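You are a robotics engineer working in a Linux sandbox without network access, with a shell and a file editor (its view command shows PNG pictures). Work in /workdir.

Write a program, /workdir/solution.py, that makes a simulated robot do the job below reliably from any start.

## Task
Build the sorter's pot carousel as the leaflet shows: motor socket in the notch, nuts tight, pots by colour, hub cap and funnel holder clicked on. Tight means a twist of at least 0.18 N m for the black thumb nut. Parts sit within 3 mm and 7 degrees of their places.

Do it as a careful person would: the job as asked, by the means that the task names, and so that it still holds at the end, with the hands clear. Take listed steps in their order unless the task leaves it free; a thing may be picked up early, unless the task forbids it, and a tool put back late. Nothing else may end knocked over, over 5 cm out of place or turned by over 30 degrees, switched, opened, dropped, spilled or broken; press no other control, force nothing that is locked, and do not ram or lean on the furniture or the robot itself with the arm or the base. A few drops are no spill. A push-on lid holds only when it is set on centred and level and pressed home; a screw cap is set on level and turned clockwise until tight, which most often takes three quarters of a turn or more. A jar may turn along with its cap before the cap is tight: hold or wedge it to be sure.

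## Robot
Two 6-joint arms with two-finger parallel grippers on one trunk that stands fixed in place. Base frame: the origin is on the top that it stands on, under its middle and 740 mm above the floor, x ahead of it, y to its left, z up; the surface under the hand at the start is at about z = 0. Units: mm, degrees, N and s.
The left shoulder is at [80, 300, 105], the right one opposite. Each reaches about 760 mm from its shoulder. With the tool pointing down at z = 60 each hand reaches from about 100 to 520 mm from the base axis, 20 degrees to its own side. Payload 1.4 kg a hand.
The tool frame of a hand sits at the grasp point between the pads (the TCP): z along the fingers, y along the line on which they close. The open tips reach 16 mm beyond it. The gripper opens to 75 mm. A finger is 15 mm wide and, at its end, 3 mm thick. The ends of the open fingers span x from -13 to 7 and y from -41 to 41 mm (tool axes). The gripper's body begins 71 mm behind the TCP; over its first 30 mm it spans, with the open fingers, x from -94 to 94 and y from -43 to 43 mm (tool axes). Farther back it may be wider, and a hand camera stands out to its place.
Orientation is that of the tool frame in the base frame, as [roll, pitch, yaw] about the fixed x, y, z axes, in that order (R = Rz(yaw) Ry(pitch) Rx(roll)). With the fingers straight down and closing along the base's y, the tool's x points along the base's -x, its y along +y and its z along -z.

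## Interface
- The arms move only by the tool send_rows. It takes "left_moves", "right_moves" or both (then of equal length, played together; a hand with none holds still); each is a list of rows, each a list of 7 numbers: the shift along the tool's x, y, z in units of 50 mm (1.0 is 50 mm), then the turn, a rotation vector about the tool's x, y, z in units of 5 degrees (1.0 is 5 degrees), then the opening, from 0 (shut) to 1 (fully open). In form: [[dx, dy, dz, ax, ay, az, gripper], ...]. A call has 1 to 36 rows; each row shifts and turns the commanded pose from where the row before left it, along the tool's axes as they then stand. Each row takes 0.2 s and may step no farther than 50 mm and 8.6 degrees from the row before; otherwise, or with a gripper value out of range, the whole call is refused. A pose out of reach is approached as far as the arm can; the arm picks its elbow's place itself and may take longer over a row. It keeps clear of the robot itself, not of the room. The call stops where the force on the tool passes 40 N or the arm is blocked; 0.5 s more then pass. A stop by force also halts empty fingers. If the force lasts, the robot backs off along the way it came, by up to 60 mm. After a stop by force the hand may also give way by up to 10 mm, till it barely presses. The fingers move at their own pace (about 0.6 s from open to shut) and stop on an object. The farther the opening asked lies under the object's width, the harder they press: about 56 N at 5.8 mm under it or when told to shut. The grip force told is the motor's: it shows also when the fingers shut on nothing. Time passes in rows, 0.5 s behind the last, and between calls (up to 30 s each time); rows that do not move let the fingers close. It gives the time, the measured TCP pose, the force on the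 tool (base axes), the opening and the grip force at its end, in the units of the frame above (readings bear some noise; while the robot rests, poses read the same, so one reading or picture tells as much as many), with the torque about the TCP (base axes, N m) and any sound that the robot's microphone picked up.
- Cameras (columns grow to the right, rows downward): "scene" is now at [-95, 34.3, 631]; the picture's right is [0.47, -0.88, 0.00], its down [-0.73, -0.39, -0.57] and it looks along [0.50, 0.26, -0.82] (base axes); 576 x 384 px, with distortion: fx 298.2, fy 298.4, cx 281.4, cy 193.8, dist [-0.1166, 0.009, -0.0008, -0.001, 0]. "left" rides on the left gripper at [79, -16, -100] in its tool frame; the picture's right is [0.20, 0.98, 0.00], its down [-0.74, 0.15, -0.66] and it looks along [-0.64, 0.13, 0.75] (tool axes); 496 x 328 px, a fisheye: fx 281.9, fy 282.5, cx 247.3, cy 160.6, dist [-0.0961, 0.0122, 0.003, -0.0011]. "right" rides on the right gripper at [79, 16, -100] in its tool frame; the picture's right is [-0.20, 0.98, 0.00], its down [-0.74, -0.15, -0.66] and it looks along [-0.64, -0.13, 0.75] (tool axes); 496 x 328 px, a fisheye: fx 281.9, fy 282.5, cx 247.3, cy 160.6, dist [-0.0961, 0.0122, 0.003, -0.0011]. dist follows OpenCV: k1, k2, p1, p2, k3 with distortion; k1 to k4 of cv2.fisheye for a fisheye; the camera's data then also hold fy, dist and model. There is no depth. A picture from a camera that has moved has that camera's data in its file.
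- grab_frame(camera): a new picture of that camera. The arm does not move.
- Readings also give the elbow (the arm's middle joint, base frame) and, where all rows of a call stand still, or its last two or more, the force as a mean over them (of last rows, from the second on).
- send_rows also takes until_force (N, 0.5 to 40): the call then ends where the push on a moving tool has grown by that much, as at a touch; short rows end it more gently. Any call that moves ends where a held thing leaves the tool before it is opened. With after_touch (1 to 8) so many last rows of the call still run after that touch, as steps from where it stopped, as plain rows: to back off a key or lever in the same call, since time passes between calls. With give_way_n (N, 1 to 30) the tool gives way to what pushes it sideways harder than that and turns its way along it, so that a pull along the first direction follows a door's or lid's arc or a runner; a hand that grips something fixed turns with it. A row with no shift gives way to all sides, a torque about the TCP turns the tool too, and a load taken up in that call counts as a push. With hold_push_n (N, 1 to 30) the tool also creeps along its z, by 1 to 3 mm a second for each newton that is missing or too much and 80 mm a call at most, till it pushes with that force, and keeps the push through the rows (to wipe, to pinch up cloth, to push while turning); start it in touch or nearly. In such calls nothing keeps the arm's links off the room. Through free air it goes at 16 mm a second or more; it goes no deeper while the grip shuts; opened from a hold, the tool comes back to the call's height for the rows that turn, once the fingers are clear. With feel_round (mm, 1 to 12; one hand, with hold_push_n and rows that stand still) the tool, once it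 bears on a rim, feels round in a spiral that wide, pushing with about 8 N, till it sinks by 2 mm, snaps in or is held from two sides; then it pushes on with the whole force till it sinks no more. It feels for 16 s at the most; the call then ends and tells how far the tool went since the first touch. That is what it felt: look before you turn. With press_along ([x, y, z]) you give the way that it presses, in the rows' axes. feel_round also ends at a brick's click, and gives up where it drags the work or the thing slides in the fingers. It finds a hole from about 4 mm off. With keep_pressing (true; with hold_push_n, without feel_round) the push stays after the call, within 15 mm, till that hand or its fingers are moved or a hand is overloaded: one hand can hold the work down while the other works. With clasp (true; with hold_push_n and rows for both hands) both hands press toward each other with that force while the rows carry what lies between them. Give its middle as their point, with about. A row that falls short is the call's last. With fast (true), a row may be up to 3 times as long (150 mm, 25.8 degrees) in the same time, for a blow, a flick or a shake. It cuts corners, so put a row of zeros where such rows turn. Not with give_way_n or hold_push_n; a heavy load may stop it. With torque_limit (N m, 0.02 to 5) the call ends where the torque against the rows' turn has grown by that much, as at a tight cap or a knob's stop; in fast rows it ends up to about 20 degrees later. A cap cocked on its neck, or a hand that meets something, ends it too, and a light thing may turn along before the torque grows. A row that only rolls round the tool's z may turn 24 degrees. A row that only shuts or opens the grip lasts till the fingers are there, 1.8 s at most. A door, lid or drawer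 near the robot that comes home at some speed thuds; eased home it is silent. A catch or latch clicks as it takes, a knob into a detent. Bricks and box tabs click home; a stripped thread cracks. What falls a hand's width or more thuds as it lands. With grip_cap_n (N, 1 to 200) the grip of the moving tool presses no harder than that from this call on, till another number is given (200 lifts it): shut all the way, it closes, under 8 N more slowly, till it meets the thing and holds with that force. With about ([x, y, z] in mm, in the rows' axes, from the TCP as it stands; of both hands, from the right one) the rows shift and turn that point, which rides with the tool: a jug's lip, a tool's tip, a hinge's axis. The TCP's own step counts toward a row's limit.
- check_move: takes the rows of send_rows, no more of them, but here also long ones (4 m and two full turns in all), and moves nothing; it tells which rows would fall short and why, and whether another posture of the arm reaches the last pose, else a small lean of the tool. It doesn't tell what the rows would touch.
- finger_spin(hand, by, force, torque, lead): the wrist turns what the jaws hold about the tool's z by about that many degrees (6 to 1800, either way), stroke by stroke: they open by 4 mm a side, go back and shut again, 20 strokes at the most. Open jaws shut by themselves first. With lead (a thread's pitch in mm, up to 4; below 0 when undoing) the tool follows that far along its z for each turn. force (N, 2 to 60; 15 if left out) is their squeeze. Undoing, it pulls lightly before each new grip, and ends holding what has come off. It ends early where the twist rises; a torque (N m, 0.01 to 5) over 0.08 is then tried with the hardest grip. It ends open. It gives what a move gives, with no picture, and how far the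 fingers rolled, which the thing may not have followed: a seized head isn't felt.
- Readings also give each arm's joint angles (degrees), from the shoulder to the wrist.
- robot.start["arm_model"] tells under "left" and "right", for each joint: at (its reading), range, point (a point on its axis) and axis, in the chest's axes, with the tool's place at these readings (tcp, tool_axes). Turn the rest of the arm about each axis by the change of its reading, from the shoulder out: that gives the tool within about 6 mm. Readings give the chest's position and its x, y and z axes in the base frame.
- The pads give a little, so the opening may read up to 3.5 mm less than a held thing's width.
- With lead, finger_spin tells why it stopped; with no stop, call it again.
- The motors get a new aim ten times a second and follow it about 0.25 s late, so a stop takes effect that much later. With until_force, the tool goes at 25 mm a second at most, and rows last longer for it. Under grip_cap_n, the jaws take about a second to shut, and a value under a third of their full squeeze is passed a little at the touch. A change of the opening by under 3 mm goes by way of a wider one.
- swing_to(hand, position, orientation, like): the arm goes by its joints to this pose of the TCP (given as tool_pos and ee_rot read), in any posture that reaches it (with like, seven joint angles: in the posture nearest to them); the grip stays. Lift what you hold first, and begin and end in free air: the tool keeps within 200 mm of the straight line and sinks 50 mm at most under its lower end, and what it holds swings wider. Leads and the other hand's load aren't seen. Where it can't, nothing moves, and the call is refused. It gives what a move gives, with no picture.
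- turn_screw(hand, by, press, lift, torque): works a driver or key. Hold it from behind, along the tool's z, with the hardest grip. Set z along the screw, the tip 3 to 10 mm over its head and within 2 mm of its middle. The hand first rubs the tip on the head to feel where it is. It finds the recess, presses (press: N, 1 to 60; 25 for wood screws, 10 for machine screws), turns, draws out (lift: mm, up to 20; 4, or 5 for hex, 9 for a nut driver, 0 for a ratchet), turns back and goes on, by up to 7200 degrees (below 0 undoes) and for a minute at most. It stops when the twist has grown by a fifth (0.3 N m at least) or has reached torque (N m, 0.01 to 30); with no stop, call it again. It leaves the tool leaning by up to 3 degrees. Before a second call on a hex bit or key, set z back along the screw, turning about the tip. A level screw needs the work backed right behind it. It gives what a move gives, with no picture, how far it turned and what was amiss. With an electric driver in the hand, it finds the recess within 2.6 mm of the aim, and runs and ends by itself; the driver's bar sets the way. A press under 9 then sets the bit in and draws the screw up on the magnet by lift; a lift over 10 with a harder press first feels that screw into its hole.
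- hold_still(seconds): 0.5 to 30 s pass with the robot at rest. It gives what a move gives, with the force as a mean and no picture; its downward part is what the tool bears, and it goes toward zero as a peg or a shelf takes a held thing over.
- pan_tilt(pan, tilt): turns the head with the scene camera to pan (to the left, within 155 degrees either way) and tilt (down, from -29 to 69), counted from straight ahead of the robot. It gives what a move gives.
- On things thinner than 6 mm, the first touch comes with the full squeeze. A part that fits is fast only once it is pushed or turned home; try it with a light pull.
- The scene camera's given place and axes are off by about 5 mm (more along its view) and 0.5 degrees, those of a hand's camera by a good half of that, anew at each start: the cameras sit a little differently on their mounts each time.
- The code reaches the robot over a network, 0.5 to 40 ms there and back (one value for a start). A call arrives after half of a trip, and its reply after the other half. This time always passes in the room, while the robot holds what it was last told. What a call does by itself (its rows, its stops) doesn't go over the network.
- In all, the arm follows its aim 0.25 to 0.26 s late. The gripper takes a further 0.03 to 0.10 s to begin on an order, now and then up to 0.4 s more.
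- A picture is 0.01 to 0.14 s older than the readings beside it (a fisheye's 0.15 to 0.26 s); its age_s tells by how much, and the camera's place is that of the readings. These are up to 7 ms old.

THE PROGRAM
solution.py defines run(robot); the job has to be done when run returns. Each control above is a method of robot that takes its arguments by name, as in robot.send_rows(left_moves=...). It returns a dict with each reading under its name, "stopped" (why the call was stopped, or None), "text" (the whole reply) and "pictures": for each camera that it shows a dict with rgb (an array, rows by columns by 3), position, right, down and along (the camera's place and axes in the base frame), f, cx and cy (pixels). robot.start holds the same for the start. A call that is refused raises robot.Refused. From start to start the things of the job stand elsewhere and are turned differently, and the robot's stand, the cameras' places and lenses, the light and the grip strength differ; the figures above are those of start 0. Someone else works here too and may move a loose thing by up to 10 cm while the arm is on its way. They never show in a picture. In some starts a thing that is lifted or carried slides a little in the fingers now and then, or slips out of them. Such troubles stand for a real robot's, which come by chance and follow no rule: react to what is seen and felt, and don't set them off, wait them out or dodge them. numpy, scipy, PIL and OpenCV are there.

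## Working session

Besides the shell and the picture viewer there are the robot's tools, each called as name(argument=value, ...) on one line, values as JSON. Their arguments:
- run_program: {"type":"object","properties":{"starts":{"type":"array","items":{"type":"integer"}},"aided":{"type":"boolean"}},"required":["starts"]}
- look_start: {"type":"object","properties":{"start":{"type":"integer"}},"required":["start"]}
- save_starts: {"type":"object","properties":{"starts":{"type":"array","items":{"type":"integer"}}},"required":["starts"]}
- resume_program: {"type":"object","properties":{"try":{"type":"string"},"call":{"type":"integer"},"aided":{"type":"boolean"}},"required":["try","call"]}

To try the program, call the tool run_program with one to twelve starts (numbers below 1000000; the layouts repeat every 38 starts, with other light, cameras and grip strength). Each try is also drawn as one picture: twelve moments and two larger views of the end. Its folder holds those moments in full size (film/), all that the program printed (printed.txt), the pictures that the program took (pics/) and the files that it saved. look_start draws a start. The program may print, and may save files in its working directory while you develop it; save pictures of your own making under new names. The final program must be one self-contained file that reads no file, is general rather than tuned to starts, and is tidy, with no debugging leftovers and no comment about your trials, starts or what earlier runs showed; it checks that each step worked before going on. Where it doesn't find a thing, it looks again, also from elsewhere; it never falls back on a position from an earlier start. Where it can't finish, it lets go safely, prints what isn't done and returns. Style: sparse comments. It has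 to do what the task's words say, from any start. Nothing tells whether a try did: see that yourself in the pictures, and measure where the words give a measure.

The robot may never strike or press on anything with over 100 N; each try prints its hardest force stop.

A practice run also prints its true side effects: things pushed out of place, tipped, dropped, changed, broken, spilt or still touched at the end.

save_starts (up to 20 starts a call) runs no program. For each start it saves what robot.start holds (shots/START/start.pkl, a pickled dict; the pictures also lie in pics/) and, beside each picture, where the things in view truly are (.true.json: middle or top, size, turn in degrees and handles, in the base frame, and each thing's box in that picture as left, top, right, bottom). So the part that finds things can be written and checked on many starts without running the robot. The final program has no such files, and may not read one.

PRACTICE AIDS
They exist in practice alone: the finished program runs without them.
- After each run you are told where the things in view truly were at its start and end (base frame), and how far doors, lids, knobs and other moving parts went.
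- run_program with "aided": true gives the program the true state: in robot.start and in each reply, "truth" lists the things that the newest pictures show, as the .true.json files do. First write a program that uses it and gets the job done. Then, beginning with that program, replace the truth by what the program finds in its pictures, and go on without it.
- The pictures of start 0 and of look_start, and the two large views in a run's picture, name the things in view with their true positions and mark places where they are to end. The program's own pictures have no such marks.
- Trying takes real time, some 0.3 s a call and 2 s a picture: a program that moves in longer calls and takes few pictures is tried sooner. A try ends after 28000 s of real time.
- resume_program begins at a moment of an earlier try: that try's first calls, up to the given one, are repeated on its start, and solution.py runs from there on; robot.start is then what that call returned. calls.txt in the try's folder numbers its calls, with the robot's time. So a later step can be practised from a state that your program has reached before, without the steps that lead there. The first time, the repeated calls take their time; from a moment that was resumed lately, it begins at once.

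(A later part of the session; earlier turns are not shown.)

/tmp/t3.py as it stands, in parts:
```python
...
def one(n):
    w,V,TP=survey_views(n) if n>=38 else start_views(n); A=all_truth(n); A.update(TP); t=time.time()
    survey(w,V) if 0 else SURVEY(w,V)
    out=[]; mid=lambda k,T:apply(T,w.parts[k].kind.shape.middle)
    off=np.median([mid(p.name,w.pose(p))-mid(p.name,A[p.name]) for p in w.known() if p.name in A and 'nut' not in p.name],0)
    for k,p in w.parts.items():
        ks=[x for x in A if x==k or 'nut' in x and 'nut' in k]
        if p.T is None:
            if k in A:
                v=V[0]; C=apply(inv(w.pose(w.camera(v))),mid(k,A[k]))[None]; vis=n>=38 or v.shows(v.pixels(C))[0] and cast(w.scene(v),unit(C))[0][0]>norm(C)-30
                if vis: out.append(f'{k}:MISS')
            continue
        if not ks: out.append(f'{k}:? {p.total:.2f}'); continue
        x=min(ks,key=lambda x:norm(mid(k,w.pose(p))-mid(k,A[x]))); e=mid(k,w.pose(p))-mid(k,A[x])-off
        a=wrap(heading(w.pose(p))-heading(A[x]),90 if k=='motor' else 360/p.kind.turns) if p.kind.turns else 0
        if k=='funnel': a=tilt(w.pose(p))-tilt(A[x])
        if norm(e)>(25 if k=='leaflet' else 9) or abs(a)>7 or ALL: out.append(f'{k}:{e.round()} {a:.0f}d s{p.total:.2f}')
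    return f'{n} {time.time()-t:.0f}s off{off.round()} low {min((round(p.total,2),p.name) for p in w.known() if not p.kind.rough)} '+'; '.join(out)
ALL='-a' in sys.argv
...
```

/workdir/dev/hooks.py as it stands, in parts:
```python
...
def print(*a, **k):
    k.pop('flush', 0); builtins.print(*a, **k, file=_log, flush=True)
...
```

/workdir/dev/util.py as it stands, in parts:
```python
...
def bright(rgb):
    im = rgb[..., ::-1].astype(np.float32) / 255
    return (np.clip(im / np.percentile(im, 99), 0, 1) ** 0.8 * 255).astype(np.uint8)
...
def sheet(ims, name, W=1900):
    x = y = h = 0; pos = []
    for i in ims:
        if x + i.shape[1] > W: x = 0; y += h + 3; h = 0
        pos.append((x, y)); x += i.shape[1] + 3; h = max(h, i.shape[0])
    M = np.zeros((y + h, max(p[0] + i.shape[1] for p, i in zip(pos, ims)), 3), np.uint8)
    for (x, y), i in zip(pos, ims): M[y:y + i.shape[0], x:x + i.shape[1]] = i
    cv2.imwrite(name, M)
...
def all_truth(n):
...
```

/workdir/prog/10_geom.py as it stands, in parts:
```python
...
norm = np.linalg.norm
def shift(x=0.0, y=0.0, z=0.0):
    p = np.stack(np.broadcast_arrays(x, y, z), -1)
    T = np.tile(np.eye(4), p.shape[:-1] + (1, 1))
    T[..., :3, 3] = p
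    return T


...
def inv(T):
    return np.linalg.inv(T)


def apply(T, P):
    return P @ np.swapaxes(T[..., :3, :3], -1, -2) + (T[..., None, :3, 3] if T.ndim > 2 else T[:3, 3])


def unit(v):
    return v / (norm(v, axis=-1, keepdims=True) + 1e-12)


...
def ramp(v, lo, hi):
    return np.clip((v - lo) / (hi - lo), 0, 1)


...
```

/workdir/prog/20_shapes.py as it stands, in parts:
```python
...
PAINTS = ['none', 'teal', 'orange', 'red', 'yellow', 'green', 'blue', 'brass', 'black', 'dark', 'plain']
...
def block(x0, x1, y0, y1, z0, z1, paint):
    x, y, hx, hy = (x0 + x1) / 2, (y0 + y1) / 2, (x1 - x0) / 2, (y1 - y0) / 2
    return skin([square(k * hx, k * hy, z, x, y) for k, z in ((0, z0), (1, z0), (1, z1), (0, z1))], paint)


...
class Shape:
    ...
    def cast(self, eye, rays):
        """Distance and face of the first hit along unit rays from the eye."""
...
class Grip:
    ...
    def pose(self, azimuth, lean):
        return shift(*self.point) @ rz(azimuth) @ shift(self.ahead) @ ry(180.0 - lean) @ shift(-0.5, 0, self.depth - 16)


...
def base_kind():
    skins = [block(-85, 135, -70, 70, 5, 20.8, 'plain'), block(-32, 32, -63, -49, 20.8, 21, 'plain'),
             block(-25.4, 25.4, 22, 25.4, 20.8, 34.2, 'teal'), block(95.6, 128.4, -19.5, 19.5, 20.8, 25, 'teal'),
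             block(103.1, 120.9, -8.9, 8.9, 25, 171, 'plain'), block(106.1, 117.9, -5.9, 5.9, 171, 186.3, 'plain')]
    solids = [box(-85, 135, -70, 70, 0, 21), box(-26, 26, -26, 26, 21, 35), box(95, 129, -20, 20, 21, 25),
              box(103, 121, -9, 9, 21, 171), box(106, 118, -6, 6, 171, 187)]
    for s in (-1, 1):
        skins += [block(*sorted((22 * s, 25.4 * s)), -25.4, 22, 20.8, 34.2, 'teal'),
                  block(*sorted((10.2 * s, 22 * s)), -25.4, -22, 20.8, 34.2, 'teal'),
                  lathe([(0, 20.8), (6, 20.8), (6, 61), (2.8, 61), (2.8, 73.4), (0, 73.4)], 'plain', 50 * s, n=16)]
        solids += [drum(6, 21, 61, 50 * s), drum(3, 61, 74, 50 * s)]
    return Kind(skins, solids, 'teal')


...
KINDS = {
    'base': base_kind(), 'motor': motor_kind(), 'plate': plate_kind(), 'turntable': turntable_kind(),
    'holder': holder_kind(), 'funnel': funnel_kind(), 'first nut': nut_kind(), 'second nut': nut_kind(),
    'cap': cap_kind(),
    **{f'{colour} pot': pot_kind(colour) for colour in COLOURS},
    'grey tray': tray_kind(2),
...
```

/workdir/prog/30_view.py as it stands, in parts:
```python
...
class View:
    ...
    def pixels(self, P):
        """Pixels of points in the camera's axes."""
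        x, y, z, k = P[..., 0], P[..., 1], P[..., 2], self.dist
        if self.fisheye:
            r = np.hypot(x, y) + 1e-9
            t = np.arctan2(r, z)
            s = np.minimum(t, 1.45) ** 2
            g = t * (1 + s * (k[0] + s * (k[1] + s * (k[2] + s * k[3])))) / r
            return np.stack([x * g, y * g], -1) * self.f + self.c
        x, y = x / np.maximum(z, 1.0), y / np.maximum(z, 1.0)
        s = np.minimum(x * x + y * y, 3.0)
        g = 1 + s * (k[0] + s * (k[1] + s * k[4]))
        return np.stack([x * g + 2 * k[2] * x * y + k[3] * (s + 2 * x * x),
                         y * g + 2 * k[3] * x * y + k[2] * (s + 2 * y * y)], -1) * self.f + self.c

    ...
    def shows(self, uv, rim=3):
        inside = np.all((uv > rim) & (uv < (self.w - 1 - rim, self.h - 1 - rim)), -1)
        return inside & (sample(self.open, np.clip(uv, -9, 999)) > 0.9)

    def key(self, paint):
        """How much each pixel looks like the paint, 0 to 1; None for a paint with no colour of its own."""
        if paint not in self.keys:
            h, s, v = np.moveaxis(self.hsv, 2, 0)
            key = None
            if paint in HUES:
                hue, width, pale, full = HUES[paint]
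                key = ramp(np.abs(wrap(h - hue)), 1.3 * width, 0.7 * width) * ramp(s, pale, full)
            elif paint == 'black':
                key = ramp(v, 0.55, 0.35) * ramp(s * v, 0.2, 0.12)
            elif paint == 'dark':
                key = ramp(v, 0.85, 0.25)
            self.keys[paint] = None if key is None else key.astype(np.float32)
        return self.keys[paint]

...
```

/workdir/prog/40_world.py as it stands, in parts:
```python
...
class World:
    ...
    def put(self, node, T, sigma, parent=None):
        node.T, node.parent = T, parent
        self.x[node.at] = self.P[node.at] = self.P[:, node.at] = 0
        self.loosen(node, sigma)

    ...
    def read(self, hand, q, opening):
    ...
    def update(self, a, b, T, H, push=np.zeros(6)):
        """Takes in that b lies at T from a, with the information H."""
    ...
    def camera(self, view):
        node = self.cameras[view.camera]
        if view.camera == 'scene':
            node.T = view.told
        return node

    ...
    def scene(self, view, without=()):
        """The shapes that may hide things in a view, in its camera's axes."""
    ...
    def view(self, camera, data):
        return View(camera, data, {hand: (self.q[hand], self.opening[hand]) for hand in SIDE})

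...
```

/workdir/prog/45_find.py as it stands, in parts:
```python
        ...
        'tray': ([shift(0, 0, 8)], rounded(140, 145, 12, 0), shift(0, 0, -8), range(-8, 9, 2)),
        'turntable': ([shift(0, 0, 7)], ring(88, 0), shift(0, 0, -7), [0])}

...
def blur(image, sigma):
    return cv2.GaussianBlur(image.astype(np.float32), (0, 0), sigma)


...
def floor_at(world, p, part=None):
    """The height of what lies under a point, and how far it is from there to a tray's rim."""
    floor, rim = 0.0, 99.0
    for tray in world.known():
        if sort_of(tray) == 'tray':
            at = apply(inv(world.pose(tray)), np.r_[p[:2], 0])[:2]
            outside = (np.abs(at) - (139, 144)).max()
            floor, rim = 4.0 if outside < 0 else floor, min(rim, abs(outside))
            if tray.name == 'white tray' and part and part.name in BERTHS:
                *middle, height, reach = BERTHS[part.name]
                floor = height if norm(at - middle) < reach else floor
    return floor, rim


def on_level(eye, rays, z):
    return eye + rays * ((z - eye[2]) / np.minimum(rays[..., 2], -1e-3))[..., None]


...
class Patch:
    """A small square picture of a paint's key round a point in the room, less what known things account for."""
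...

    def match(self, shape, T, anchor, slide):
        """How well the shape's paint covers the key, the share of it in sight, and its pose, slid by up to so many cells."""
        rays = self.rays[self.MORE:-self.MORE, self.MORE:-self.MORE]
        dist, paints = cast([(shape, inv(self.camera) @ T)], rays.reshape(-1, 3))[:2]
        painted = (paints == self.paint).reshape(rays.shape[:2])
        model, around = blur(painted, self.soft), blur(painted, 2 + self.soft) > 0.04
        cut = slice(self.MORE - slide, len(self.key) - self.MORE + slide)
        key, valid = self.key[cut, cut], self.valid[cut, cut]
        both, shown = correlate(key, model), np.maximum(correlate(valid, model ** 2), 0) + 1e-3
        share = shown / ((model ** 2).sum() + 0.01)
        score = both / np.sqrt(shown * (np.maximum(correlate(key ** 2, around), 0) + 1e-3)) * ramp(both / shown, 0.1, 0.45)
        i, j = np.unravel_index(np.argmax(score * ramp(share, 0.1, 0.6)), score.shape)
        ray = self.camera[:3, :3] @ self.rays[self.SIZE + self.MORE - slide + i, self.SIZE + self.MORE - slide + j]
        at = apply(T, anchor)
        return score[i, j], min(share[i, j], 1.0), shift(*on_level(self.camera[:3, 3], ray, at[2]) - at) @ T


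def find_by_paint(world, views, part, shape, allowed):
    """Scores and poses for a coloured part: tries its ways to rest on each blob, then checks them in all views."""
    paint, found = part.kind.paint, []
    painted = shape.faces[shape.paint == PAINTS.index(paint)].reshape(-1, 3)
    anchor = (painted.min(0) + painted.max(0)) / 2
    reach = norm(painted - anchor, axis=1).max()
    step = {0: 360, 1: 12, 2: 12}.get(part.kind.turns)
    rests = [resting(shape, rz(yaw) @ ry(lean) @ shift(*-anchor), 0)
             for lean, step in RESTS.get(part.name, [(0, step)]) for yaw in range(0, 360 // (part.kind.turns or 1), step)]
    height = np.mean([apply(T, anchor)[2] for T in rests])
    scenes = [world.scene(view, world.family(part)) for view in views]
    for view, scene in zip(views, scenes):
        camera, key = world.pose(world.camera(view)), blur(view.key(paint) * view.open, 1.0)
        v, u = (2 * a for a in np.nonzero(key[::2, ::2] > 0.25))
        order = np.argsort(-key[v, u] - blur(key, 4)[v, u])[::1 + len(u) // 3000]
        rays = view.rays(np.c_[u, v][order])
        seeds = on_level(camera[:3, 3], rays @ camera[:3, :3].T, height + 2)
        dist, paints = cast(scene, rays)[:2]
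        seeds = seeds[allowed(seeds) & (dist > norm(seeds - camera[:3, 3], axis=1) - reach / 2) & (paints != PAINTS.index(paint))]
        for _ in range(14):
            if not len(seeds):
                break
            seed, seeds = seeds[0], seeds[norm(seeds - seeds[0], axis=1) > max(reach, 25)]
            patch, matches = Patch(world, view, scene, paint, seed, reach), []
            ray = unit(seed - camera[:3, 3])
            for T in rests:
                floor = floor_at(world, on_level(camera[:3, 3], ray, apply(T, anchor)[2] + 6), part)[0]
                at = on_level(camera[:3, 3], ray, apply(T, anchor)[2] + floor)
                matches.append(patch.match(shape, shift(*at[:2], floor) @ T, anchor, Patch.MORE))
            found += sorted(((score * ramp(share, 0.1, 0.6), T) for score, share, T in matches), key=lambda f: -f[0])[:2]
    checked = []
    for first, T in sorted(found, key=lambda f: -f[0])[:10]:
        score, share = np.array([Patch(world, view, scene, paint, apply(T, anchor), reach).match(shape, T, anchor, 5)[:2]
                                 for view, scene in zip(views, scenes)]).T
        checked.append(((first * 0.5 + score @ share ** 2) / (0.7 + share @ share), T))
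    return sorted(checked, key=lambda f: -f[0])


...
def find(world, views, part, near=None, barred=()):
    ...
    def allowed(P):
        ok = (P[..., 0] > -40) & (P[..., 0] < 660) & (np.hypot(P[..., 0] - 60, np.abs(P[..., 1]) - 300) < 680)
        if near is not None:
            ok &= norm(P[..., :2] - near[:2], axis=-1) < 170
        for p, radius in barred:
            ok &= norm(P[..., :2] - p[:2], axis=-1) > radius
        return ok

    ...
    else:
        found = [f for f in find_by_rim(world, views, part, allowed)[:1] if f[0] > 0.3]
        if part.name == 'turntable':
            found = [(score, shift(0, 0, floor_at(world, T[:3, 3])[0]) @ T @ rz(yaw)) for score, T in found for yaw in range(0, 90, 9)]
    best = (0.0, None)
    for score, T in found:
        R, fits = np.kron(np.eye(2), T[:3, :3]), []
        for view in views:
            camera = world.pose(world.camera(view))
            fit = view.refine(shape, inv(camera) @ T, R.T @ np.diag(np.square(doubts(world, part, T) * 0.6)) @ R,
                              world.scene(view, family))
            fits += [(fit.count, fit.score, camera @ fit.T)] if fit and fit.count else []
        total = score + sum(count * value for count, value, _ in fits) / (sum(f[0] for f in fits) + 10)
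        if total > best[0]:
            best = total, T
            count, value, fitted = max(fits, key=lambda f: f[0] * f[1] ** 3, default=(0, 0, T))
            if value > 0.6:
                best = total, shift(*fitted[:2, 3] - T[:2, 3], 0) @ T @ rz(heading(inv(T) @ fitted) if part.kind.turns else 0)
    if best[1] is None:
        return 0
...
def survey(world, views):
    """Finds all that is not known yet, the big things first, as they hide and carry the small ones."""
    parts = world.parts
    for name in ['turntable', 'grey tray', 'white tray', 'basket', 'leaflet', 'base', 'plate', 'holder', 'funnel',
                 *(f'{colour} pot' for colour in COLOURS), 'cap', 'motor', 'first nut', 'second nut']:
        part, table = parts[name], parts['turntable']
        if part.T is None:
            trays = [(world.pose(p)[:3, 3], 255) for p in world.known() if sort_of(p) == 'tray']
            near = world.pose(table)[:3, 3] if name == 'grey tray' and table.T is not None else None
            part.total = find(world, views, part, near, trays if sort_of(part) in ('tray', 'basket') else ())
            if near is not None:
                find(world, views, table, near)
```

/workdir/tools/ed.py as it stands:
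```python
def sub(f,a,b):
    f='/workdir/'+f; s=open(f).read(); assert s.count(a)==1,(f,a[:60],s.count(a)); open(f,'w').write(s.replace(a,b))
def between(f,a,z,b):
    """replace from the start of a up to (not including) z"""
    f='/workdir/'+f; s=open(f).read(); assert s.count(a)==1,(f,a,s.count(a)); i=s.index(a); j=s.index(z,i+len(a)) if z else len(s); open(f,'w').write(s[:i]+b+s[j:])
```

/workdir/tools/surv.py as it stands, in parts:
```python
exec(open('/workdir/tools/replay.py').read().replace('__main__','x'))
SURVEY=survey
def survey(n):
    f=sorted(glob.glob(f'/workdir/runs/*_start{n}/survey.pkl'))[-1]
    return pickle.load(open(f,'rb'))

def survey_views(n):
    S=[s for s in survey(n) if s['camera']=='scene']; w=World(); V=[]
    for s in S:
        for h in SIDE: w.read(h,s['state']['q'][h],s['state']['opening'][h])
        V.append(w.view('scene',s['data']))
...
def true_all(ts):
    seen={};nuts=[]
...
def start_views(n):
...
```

View /workdir/view/a.png

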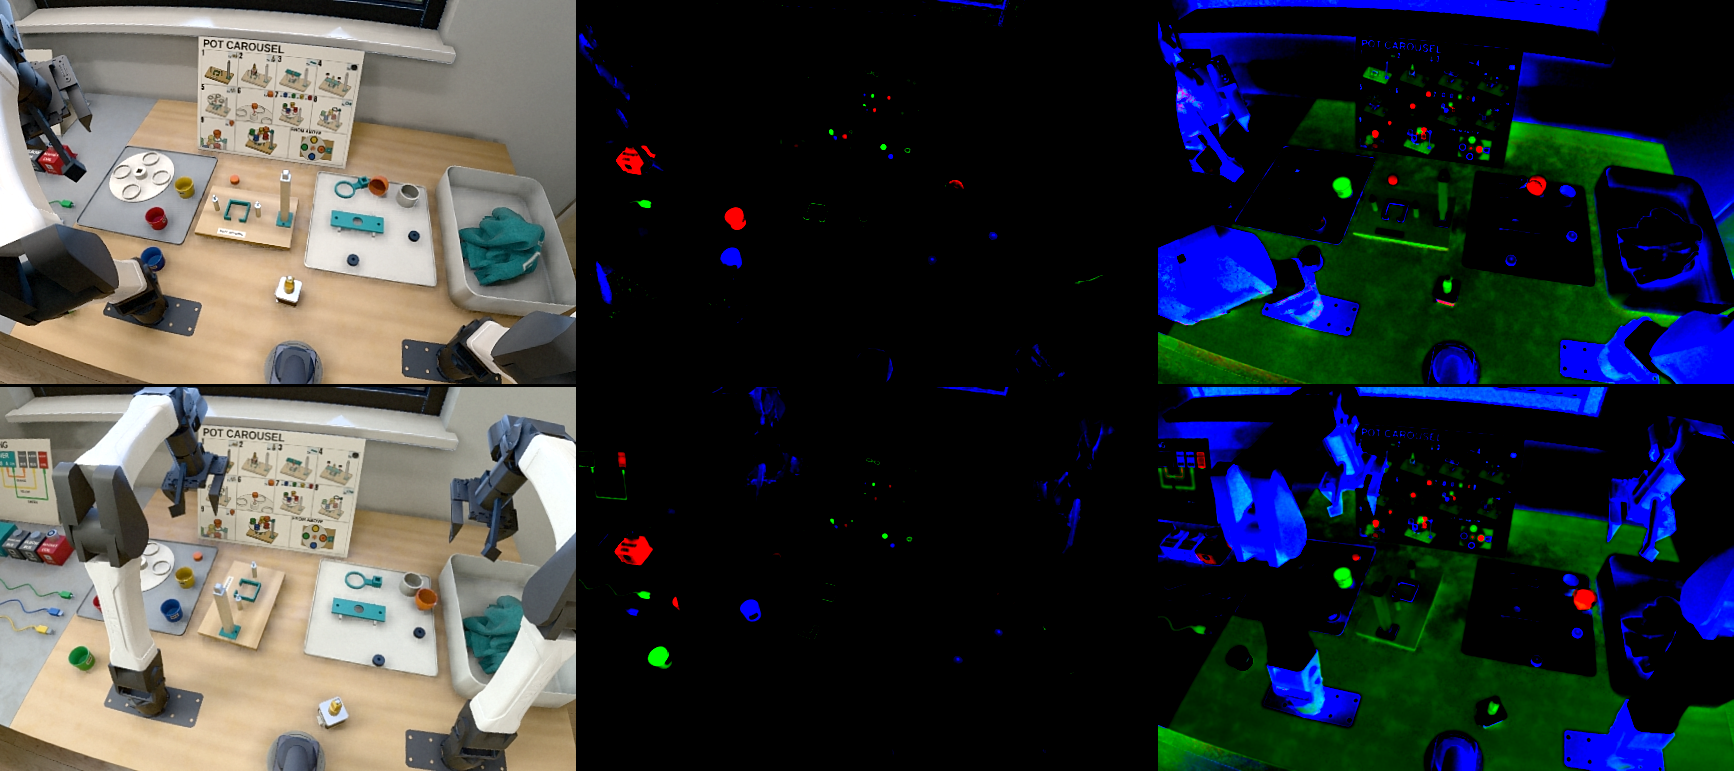

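```bash
cd /workdir && export OMP_NUM_THREADS=1 OPENBLAS_NUM_THREADS=1 && cat > /tmp/t5.py <<'E'
exec(open('tools/surv.py').read())
ims=[];R={}
for n in range(38):
    w,V,A=start_views(n); v=V[0]; back=inv(w.pose(w.camera(v)))
    for k in ('first nut','motor'):
        if k not in A: continue
        C=apply(back@A[k],KINDS[k].shape.middle)[None]; uv=v.pixels(C)[0]
        if not v.shows(uv[None],12)[0] or cast(w.scene(v),unit(C))[3][0]>=0: continue
        r=12 if 'nut' in k else 24
        crop=lambda im:cv2.resize(cv2.getRectSubPix(im,(2*r,2*r),tuple(map(float,uv))),(96,96),interpolation=cv2.INTER_CUBIC)
        R.setdefault(k,[]).append(np.vstack([crop(bright(v.rgb)),crop((np.dstack([v.key(x) for x in (('black',)*3 if 'nut' in k else ('dark','brass','brass'))])*255).astype(np.uint8))]))
        if 'nut' in k:
            p=cv2.getRectSubPix(v.img,(20,20),tuple(map(float,uv))).reshape(-1,3); p=p[np.argsort(p.sum(1))[:50]]
            ims.append(np.r_[np.median(p,0),np.percentile(p[:,2]-p[:,0],90),np.percentile(p[:,2],90)])
print(np.percentile(ims,[0,25,50,75,100],axis=0))
sheet(R['first nut']+R['motor'],'view/a.png',1800)
E
python3 /tmp/t5.py
```

```text
[[0.06 0.07 0.12 0.02 0.15]
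 [0.13 0.16 0.2  0.12 0.26]
 [0.17 0.2  0.25 0.15 0.34]
 [0.22 0.24 0.32 0.19 0.39]
 [0.34 0.33 0.45 0.29 0.54]]
```

View /workdir/view/a.png

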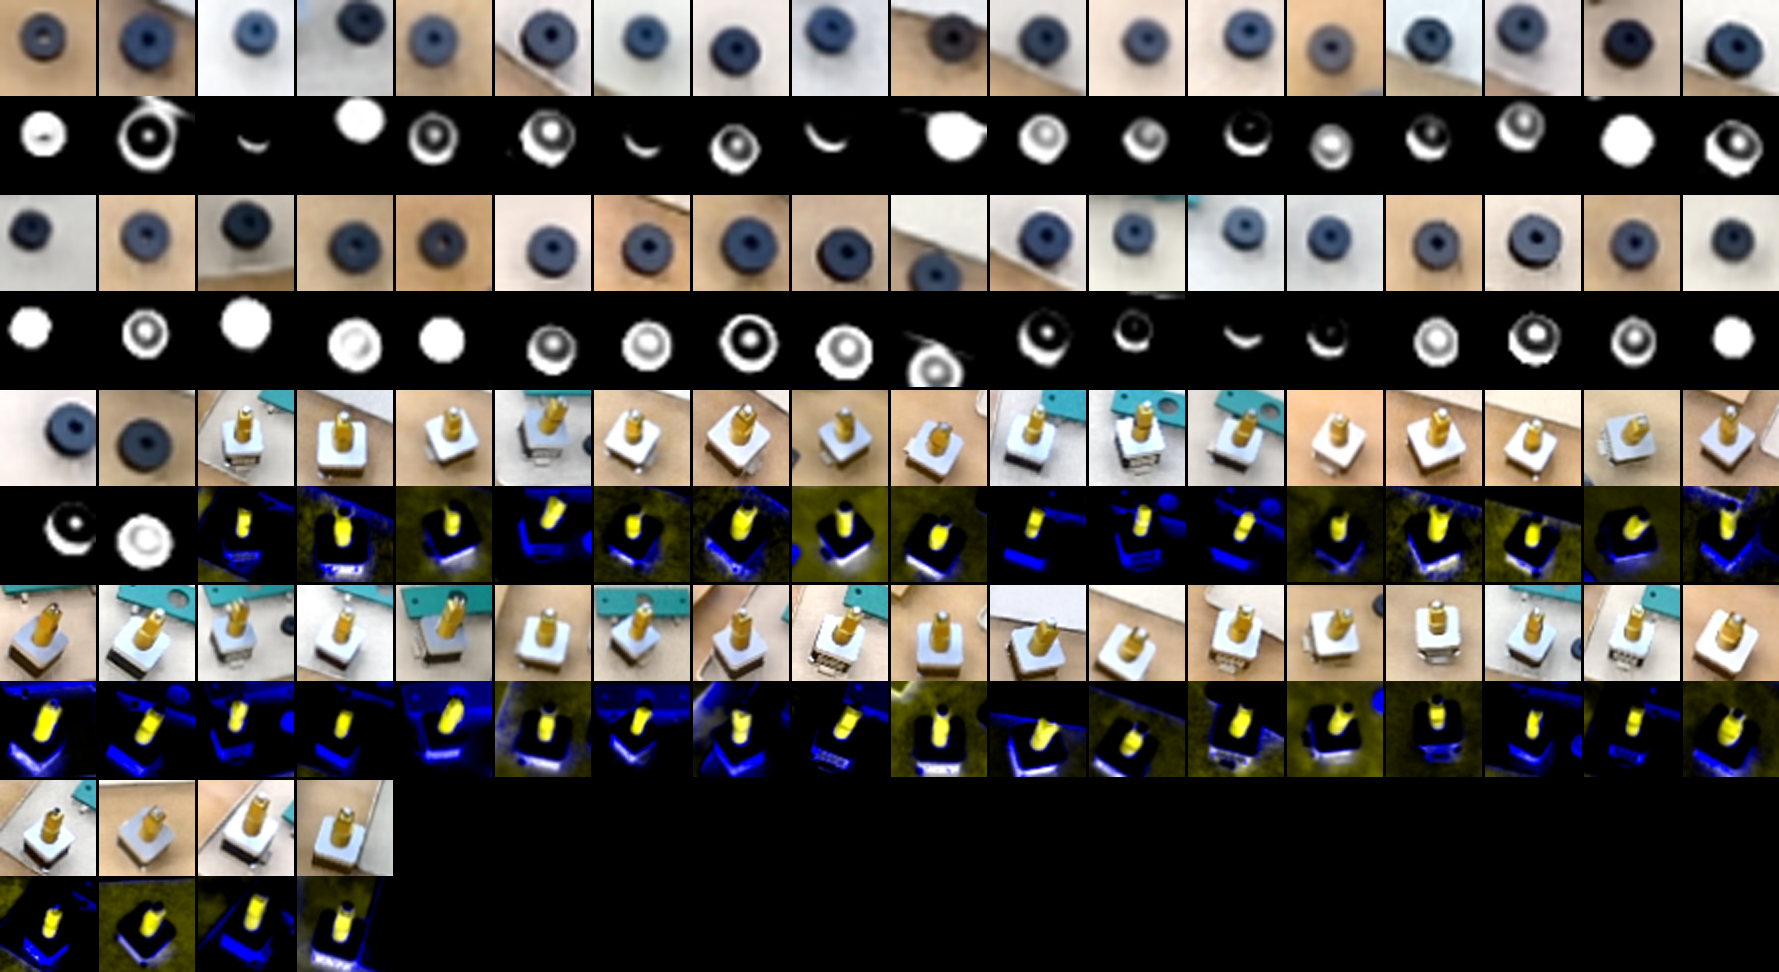

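```bash
cd /workdir && export OMP_NUM_THREADS=1 OPENBLAS_NUM_THREADS=1 && python3 - <<'E'
exec(open('tools/ed.py').read())
sub('prog/30_view.py',"""                key = ramp(v, 0.55, 0.35) * ramp(s * v, 0.2, 0.12)
""","""                r, g, b = np.moveaxis(self.img, 2, 0)
                key = ramp(np.maximum(r, g), 0.62, 0.4) * ramp(r - b, 0.2, 0.1) * ramp(np.maximum(g - r, (b - r) / 2), 0.24, 0.15)
""")
between('prog/45_find.py',"        camera, key = world.pose(world.camera(view)), blur(view.key(paint) * view.open, 1.0)","            ray = unit(seed","""        camera = world.pose(world.camera(view))
        for seed in blobs(view, camera, scene, paint, height + 2, reach, allowed):
            patch, matches = Patch(world, view, scene, paint, seed, reach), []
""")
sub('prog/45_find.py',"def find_by_paint(",'''def blobs(view, camera, scene, paint, height, reach, allowed):
    """Points at a height in the room where a paint stands out on about the right scale, and nothing known explains it."""
    key = blur(view.key(paint) * view.open, 0.8)
    uv = 2 * np.argwhere(key[::2, ::2] > 0.25)[:, ::-1]
    uv, sums = uv[::1 + len(uv) // 6000], cv2.integral(key)
    rays = view.rays(uv)
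    points = on_level(camera[:3, 3], rays @ camera[:3, :3].T, height)
    away, (dist, paints) = norm(points - camera[:3, 3], axis=1), cast(scene, rays)[:2]

    def mean(radius):
        (u0, v0), (u1, v1) = (np.clip(uv + s * (radius * view.f[0] / away + 1)[:, None], 0, (view.w, view.h)).astype(int).T for s in (-1, 1))
        return (sums[v1, u1] - sums[v0, u1] - sums[v1, u0] + sums[v0, u0]) / np.maximum((u1 - u0) * (v1 - v0), 1)

    worth = key[uv[:, 1], uv[:, 0]] * (mean(0.5 * reach) - mean(1.8 * reach)) / (mean(0.5 * reach) + 0.1)
    worth *= allowed(points) & (dist > away - reach / 2) & (paints != PAINTS.index(paint))
    for _ in range(8):
        if worth.max(initial=0) > 0.1:
            yield points[np.argmax(worth)]
            worth[norm(points - points[np.argmax(worth)], axis=1) < max(reach, 25)] = 0


def find_by_paint(''')
E
cat > /tmp/t6.py <<'E'
exec(open('tools/surv.py').read())
n=int(sys.argv[1]); w,V,TP=survey_views(n) if n>=38 else start_views(n); A=all_truth(n); A.update(TP)
for k in ('grey tray','white tray','basket','leaflet','turntable'): w.put(w.parts[k],A[k],np.ones(6))
for k in sys.argv[2:]:
    p=w.parts[k]; t=time.time(); F=find_by_paint(w,V,p,p.kind.shape,lambda P:P[...,0]<660)
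    print(k,f'{time.time()-t:.1f}s',' | '.join(f'{s:.2f} {(T[:3,3]-A[k][:3,3]).round()}' for s,T in F[:6]))
    sh=p.kind.shape; an=sh.middle
    print([np.round(Patch(w,v,w.scene(v),p.kind.paint,apply(A[k],an),sh.radius).match(sh,A[k],an,5)[:2],2) for v in V])
E
python3 /tmp/t6.py 45 'green pot' 'blue pot' motor 'first nut' base
```

```text
green pot 0.4s 0.38 [-9. 18.  0.] | 0.38 [-9. 17.  0.] | 0.38 [-9. 16.  0.] | 0.31 [235. 559.   0.] | 0.30 [236. 559.   0.] | 0.10 [232. 166.   0.]
[array([0.85, 1.  ], dtype=float32), array([0., 1.], dtype=float32), array([0., 1.], dtype=float32), array([0., 0.], dtype=float32), array([0., 0.], dtype=float32), array([0., 0.], dtype=float32)]
blue pot 0.7s 0.42 [-10.  45.   0.] | 0.39 [-7. 33.  0.] | 0.33 [-4.  9.  0.] | 0.14 [ 46. 710.   0.] | 0.10 [ 51. 704.   0.] | 0.09 [ 404. -296.    0.]
[array([0., 0.], dtype=float32), array([0.  , 0.45], dtype=float32), array([0.  , 0.84], dtype=float32), array([0., 1.], dtype=float32), array([0.03, 0.87], dtype=float32), array([0.94, 0.63], dtype=float32)]
motor 0.8s 0.62 [426.   5.  -0.] | 0.56 [422. 139.  -0.] | 0.56 [422. 139.  -0.] | 0.54 [192. 281.   4.] | 0.54 [191. 280.   4.] | 0.54 [193. 281.   4.]
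[array([0.36, 1.  ], dtype=float32), array([0.93, 1.  ], dtype=float32), array([0.12, 1.  ], dtype=float32), array([0.09, 1.  ], dtype=float32), array([0.93, 1.  ], dtype=float32), array([0.31, 1.  ], dtype=float32)]
first nut 0.8s 0.56 [-206.  469.   -4.] | 0.56 [ 4. 12.  0.] | 0.56 [ 4. 12.  0.] | 0.54 [ 235. -162.    0.] | 0.52 [-8. -3.  0.] | 0.52 [-8. -3.  0.]
[array([-0.,  1.], dtype=float32), array([0.96, 1.  ], dtype=float32), array([0.77, 1.  ], dtype=float32), array([0.77, 1.  ], dtype=float32), array([0.95, 1.  ], dtype=float32), array([0., 1.], dtype=float32)]
base 4.0s 0.46 [ 4. 13. -6.] | 0.45 [ 4. 13. -6.] | 0.43 [ 8. 11. -6.] | 0.43 [ 8. 11. -6.] | 0.35 [ 82. 939.  -6.] | 0.32 [ 81. 941.  -6.]
[array([0.5, 1. ], dtype=float32), array([0.62, 1.  ], dtype=float32), array([0.46, 1.  ], dtype=float32), array([0.45, 1.  ], dtype=float32), array([0.62, 1.  ], dtype=float32), array([0.53, 1.  ], dtype=float32)]
```

```bash
cd /workdir && export OMP_NUM_THREADS=1 OPENBLAS_NUM_THREADS=1 && python3 - <<'E'
exec(open('tools/ed.py').read())
sub('prog/30_view.py',"x, y = x / np.maximum(z, 1.0), y / np.maximum(z, 1.0)","x, y = x / np.maximum(z, 0.01), y / np.maximum(z, 0.01)")
E
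sed -i 's/np.round(Patch(\(.*\)\[:2\],2) for v in V/np.round(Patch(\1[:2],2).astype(float).round(2).tolist() for v in V/' /tmp/t6.py; python3 /tmp/t6.py 45 'green pot' 'blue pot' motor 'first nut' base; sed -i 's/round(p.total,2)/round(float(p.total),2)/' /tmp/t3.py; python3 /tmp/t3.py 38 41 45 47 52 55 58 62
```

```text
green pot 0.4s 0.86 [-3. 16.  0.] | 0.86 [-3. 15.  0.] | 0.86 [ 2. 21.  0.] | 0.86 [ 1. 20.  0.] | 0.86 [ 1. 18.  0.] | 0.86 [-3. 14.  0.]
[[0.93, 1.0], [0.89, 1.0], [0.0, 0.0], [0.0, 0.0], [0.0, 0.0], [0.0, 0.0]]
blue pot 0.7s 0.83 [-4.  9.  0.] | 0.83 [ 3. 14.  0.] | 0.83 [ 2. 15.  0.] | 0.82 [14. 13.  0.] | 0.82 [12. 10.  0.] | 0.81 [12. 11.  0.]
[[0.0, 0.0], [0.71, 0.52], [0.8, 0.6], [0.88, 0.6], [0.92, 0.92], [0.93, 0.63]]
motor 0.8s 0.90 [ 1.  6. -0.] | 0.90 [-5.  2. -0.] | 0.90 [-5.  2. -0.] | 0.90 [ 1.  7. -0.] | 0.88 [ 8.  8. -0.] | 0.88 [ 8.  8. -0.]
[[0.89, 1.0], [0.91, 1.0], [0.9, 1.0], [0.91, 1.0], [0.92, 1.0], [0.9, 1.0]]
first nut 0.8s 0.95 [  84. -136.    0.] | 0.95 [  84. -135.    0.] | 0.95 [-1.  6.  0.] | 0.94 [-0.  5.  0.] | 0.91 [-7.  1.  0.] | 0.91 [  77. -139.    0.]
[[0.98, 1.0], [0.98, 1.0], [0.95, 1.0], [0.95, 1.0], [0.98, 1.0], [0.98, 1.0]]
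base 4.1s 0.70 [17.  8. -6.] | 0.70 [17.  8. -6.] | 0.70 [ 5.  7. -6.] | 0.70 [ 5.  7. -6.] | 0.68 [153. 838.  -6.] | 0.68 [ 7.  5. -6.]
[[0.76, 1.0], [0.59, 1.0], [0.73, 1.0], [0.73, 1.0], [0.59, 1.0], [0.79, 1.0]]
38 36s off[ 4. -1. -0.] low (1.32, 'funnel') motor:[ 4. -1. -1.] -9d s1.46; funnel:[25. -1. -6.] 73d s1.32
41 40s off[ 6.  2. -0.] low (1.44, 'turntable') plate:[ 5. -4. -7.] -0d s1.85; funnel:[ 4. -2. -3.] 75d s1.73; leaflet:[ 3. 27.  4.] -1d s1.40
45 37s off[ 0. -0. -0.] low (1.46, 'blue pot') 
47 37s off[ 3. -1. -0.] low (1.37, 'turntable') 
52 36s off[ 3.  3. -0.] low (1.41, 'motor') motor:[ 2. -9. -0.] -30d s1.41; funnel:[  8. -12.   3.] 52d s1.66
55 40s off[-2.  4. -0.] low (1.39, 'turntable') plate:[ 8. -2. -6.] 0d s1.90; funnel:[ 14. -10.   2.] 44d s1.66; basket:[ 9. -4.  0.] 0d s1.33
58 35s off[ 0.  0. -1.] low (1.53, 'turntable') 
62 27s off[ 1.  2. -0.] low (1.24, 'red pot') red pot:[188. 312.   0.] 0d s1.24
```

```bash
cd /workdir && export OMP_NUM_THREADS=1 OPENBLAS_NUM_THREADS=1 && python3 - <<'E'
exec(open('tools/ed.py').read())
sub('prog/20_shapes.py',"skins = [block(-85, 135, -70, 70, 5, 20.8, 'plain'), block(-32","skins = [block(-40, 90, -25, 25, 0, 5, 'plain'), block(-85, 135, -70, 70, 5, 20.8, 'plain'),\n             block(-32")
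between('prog/45_find.py',"            patch, matches = Patch(world, view, scene, paint, seed, reach), []","    checked = []","""            patch, eye, matches = Patch(world, view, scene, paint, seed, reach), camera[:3, 3], []
            for T in rests:
                at = apply(T, anchor)
                floor = floor_at(world, on_level(eye, seed - eye, at[2] + 6), part)[0]
                score, share, ray = patch.match(shape, shift(*on_level(eye, seed - eye, at[2] + floor) - at) @ T, Patch.MORE)
                floor = floor_at(world, on_level(eye, ray, at[2] + 6), part)[0]
                matches.append((score * ramp(share, 0.1, 0.6), shift(*on_level(eye, ray, at[2] + floor) - at) @ T))
            found += sorted(matches, key=lambda f: -f[0])[:2]
""")
sub('prog/45_find.py',"match(shape, T, anchor, 5)[:2]","match(shape, T, 5)[:2]")
sub('prog/45_find.py','''    def match(self, shape, T, anchor, slide):
        """How well the shape's paint covers the key, the share of it in sight, and its pose, slid by up to so many cells."""''','''    def match(self, shape, T, slide):
        """How well the shape's paint covers the key, slid by up to so many cells; its share in sight; the ray there."""''')
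between('prog/45_find.py',"        at = apply(T, anchor)\n        return score[i, j]","def blobs(","        return score[i, j], min(share[i, j], 1.0), ray\n\n\n")
E
sed -i 's/match(sh,A\[k\],an,5)/match(sh,A[k],5)/' /tmp/t6.py; python3 /tmp/t6.py 62 'red pot' holder plate; python3 - <<'E'
exec(open('tools/surv.py').read())
w,V,TP=survey_views(62); print(all_truth(24)['red pot'][:3,3])
sheet([bright(v.rgb) for v in (V[0],V[1],V[4],V[5])],'view/a.png',1200)
E
```

```text
red pot 0.4s 0.78 [177. 305.   0.] | 0.77 [177. 306.   0.] | 0.77 [178. 308.   0.] | 0.77 [176. 311.   0.] | 0.73 [ 0. -0.  0.] | 0.73 [211. 305.   0.]
[[0.04, 0.23], [0.0, 0.02], [0.0, 0.0], [0.0, 0.01], [0.85, 1.0], [0.0, 0.04]]
holder 2.2s 0.89 [-6.  5.  0.] | 0.89 [-6.  4.  0.] | 0.89 [-6.  4.  0.] | 0.89 [-6.  4.  0.] | 0.88 [-8.  6.  0.] | 0.88 [-8.  6.  0.]
[[0.94, 0.93], [0.91, 0.95], [0.91, 0.99], [0.92, 0.99], [0.9, 0.95], [0.94, 0.93]]
plate 1.5s 0.92 [-7.  4.  0.] | 0.92 [-7.  4.  0.] | 0.91 [-6.  5.  0.] | 0.91 [-6.  5.  0.] | 0.91 [-5.  3.  0.] | 0.91 [-5.  3.  0.]
[[0.96, 1.0], [0.98, 1.0], [0.97, 1.0], [0.97, 1.0], [0.98, 1.0], [0.96, 1.0]]
[181. 421.   0.]
```

View /workdir/view/a.png

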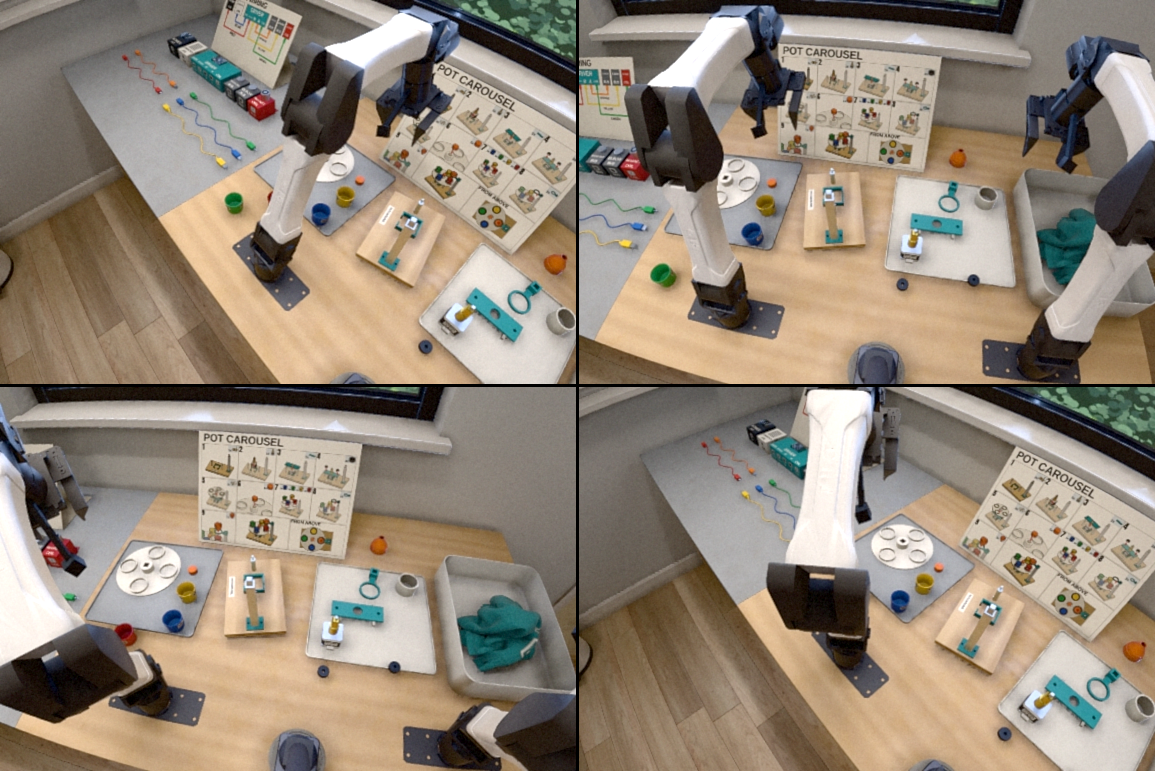

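```bash
cd /workdir && export OMP_NUM_THREADS=1 OPENBLAS_NUM_THREADS=1 && python3 - <<'E'
exec(open('tools/ed.py').read())
sub('prog/45_find.py',"blur(painted, 2 + self.soft) > 0.04","0.5 + 0.5 * (blur(painted, 2 + self.soft) > 0.04)")
sub('prog/45_find.py',"(0.7 + share @ share)","(0.55 + share @ share)")
E
python3 /tmp/t6.py 62 'red pot' base;  python3 /tmp/t3.py $(seq 0 37) | cut -c1-220
```

```text
red pot 0.4s 0.80 [ 0. -0.  0.] | 0.80 [-0. -1.  0.] | 0.80 [177. 305.   0.] | 0.80 [177. 306.   0.] | 0.79 [176. 311.   0.] | 0.79 [175. 309.   0.]
[[0.04, 0.23], [0.0, 0.02], [0.0, 0.0], [0.0, 0.01], [0.85, 1.0], [0.0, 0.04]]
base 2.8s 0.79 [-10.  -5.  -0.] | 0.78 [-2. -1. -0.] | 0.78 [-2. -1. -0.] | 0.64 [ 52. 815.  -0.] | 0.61 [ 48. 826.  -0.] | 0.60 [ 50. 815.  -0.]
[[0.38, 1.0], [0.59, 1.0], [0.59, 1.0], [0.59, 1.0], [0.6, 1.0], [0.38, 1.0]]
0 6s off[ 4.  2. -0.] low (0.87, 'cap') motor:[ 5. -0. -1.] -9d s1.43; funnel:[ 1. -2. -2.] 73d s1.58; cap:[-325. -125.    0.] 0d s0.87; yellow pot:[ 267. -446.   -4.] 0d s1.11
1 7s off[ 2.  4. -0.] low (0.69, 'cap') funnel:[26. -1. -6.] 73d s1.27; cap:[-377.   25.    0.] 0d s0.69; yellow pot:[ 308. -446.   -4.] 0d s0.81
2 6s off[11. -5.  0.] low (1.16, 'turntable') motor:[ 1. -3. -0.] 42d s1.20
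3 6s off[10. -3. -0.] low (0.84, 'base') base:[ 93. 901.  -0.] 101d s0.84; second nut:[87.  6.  0.] 0d s1.24; basket:MISS; leaflet:[ 3. 27. 12.] -0d s1.44
4 7s off[ 2.  8. -0.] low (1.32, 'funnel') funnel:[21. -4. -4.] 180d s1.32; basket:MISS
5 7s off[ 7.  1. -0.] low (1.23, 'turntable') basket:[277. 453.   0.] 2d s0.94
6 7s off[ 6.  1. -0.] low (0.92, 'motor') motor:[ -91. -450.   -0.] 25d s0.92; cap:[-425.   89.    0.] 0d s1.23; yellow pot:[ 305. -399.   -4.] 0d s1.05
7 7s off[-5.  7. -0.] low (1.19, 'motor') motor:[367. 267.  -0.] 6d s1.19; plate:[ 5. -3. -8.] 0d s1.78; grey tray:[   0. -569.    0.] 0d s1.28; white tray:[  0. 568.  -0.] 0d s1.16; basket:MISS
8 10s off[ 8.  8. -0.] low (0.71, 'turntable') plate:[ 5. -3. -8.] -0d s1.63; turntable:[ -99. -567.    0.] 9d s0.71; funnel:[  5. -11.  -6.] 81d s1.49; red pot:[158. 332.  -4.] 0d s1.23; grey tray:[  -1. -566.    0.] -0
9 8s off[ 8. -3. -0.] low (1.06, 'yellow pot') plate:[ 5. -2. -8.] 0d s1.62; yellow pot:[ 305. -390.   -4.] 0d s1.06; red pot:[143. 354.  -4.] 0d s1.11; grey tray:[  -0. -572.    0.] 1d s1.46; white tray:[ -7. 568.   0.]
10 7s off[ 9. -2. -1.] low (1.11, 'yellow pot') funnel:[15. -8. -0.] 69d s1.59; cap:[-66. 402.  -3.] 0d s1.22; yellow pot:[ 341. -420.   -3.] 0d s1.11; grey tray:[  -4. -565.    1.] -1d s1.42; white tray:[  4. 567.   1.]
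11 8s off[-0.  0. -0.] low (1.12, 'blue pot') basket:MISS; leaflet:MISS
12 8s off[ 5. -2. -0.] low (1.29, 'motor') motor:[ 1. -2. -0.] -38d s1.29; plate:[ 7. -2. -7.] 0d s1.69; grey tray:[   2. -571.    0.] -0d s1.21; white tray:[ -0. 568.   0.] 0d s1.18; basket:MISS; leaflet:MISS
13 10s off[-1.  1. -0.] low (0.74, 'turntable') motor:[168. 362.   4.] 14d s1.23; turntable:[-105.    3.    0.] 27d s0.74; cap:[ 107. -354.   -4.] 0d s1.39; basket:MISS; leaflet:MISS
14 8s off[ 3.  6. -0.] low (1.06, 'cap') motor:[ 2. -8. -0.] -9d s1.40; plate:[ 5. -4. -8.] -0d s1.77; cap:[-81. 421.  -4.] 0d s1.06; grey tray:[   2. -564.    0.] -2d s1.37; white tray:[ -3. 564.   0.] 2d s1.18; basket:
15 9s off[ 3. 10. -0.] low (0.47, 'cap') funnel:[ 6.  0. -2.] 73d s1.48; basket:MISS
16 10s off[ 2.  0. -0.] low (1.45, 'motor') motor:[-1. -1. -0.] -35d s1.45; second nut:[61. 45.  0.] 0d s1.51; basket:MISS; leaflet:MISS
17 8s off[-2.  2. -0.] low (1.2, 'red pot') plate:[ 5. -2. -8.] -0d s1.73; red pot:[165. 291.  -4.] 0d s1.20; grey tray:[  -0. -568.    0.] 0d s1.42; white tray:[  2. 569.  -0.] -0d s1.22; basket:MISS
18 10s off[ 4.  8. -0.] low (0.92, 'holder') motor:[ 9. -5. -1.] 1d s1.67; holder:[  5. -19.   0.] -24d s0.92; second nut:[-58. 594.   0.] 0d s1.25; basket:MISS
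19 8s off[ 1.  4. -0.] low (1.4, 'red pot') plate:[ 7. -1. -8.] -0d s1.73; grey tray:[   3. -563.    0.] 1d s1.44; white tray:[ -2. 564.  -0.] -1d s1.15
20 11s off[ 5. -3. -0.] low (1.02, 'second nut') second nut:[237. 559.   0.] 0d s1.02; basket:MISS
21 10s off[-2.  1. -0.] low (0.76, 'turntable') turntable:[-110. -131.    0.] 36d s0.76; red pot:[154. 283.  -4.] 0d s1.16; basket:MISS; leaflet:[-4. 23. 13.] 2d s1.26
22 9s off[ 1.  8. -0.] low (1.15, 'green pot') motor:[ 5. -4. -0.] -37d s1.36
23 9s off[-2. -1. -0.] low (1.32, 'blue pot') funnel:[ 0. -2. -2.] 73d s1.43
24 10s off[-1. -3.  0.] low (0.81, 'turntable') turntable:[-112. -121.    0.] 44d s0.81; red pot:[228. 316.   0.] 0d s1.19; basket:MISS
25 10s off[-2. -1. -0.] low (1.03, 'green pot') motor:[135. 278.   4.] -38d s1.12; funnel:[ 8. -3. -2.] 73d s1.49; green pot:[-16.  -8.   0.] 0d s1.03; basket:MISS
26 10s off[-3. -7. -0.] low (0.98, 'plate') plate:[ -55. -418.  -12.] 54d s0.98; funnel:[-8. -1.  2.] 11d s1.30; leaflet:[  2. -35.   2.] -1d s1.27
27 8s off[-18.  -5.   0.] low (1.23, 'red pot') funnel:[  9. -12.   1.] 64d s1.45; cap:MISS; red pot:[222. 280.   0.] 0d s1.23; grey tray:[  -4. -564.    0.] -0d s1.32; white tray:[  0. 566.   0.] -0d s1.03; basket:[288.
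28 9s off[-0.  1. -0.] low (1.06, 'yellow pot') yellow pot:[ 333. -382.   -4.] 0d s1.06; basket:MISS
29 8s off[ 2.  5. -0.] low (1.17, 'turntable') motor:[  4. -11.  -1.] 1d s1.59; funnel:[-5.  0.  4.] -53d s1.61; basket:MISS; leaflet:[ -6. -41.  12.] -1d s1.42
30 9s off[ 9. -1. -0.] low (0.72, 'cap') motor:[ 2. -1. -1.] -17d s1.34; cap:[-327.   78.   -4.] 0d s0.72
31 9s off[ 6.  1. -0.] low (0.74, 'turntable') turntable:[  -0. -543.    0.] 27d s0.74; red pot:[163. 378.  -4.] 0d s1.16; grey tray:[  -6. -550.    0.] -1d s1.32; white tray:[  7. 554.   0.] -0d s1.23
32 8s off[ 0. -0. -0.] low (1.42, 'red pot') plate:[ 8. -2. -8.] 0d s1.76; grey tray:[   3. -571.   -0.] 0d s1.47; white tray:[ -1. 570.   0.] 0d s1.01; basket:MISS
33 10s off[ 1.  1. -0.] low (1.41, 'turntable') basket:MISS; leaflet:[-11.  19.  15.] -0d s1.42
34 8s off[-0. -4. -0.] low (0.81, 'cap') turntable:[ 4.  8. -4.] 1d s1.20; cap:[-279. -205.   -4.] 0d s0.81; grey tray:MISS
35 9s off[ 4. -1. -0.] low (1.09, 'green pot') motor:[358. 360.  -0.] -36d s1.27; green pot:[7. 8. 0.] 0d s1.09
36 7s off[ 8. -1. -0.] low (0.82, 'yellow pot') base:[ 1.  5. -0.] -9d s1.20; plate:[ 8. -4. -8.] 0d s1.68; cap:[-370.   47.   -4.] 0d s1.26; yellow pot:[ 307. -429.   -4.] 0d s0.82; grey tray:[  -2. -579.   -0.] 1d s1.4
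37 9s off[-4.  2. -0.] low (1.17, 'blue pot') red pot:[191. 280.   0.] 0d s1.24; basket:MISS
```

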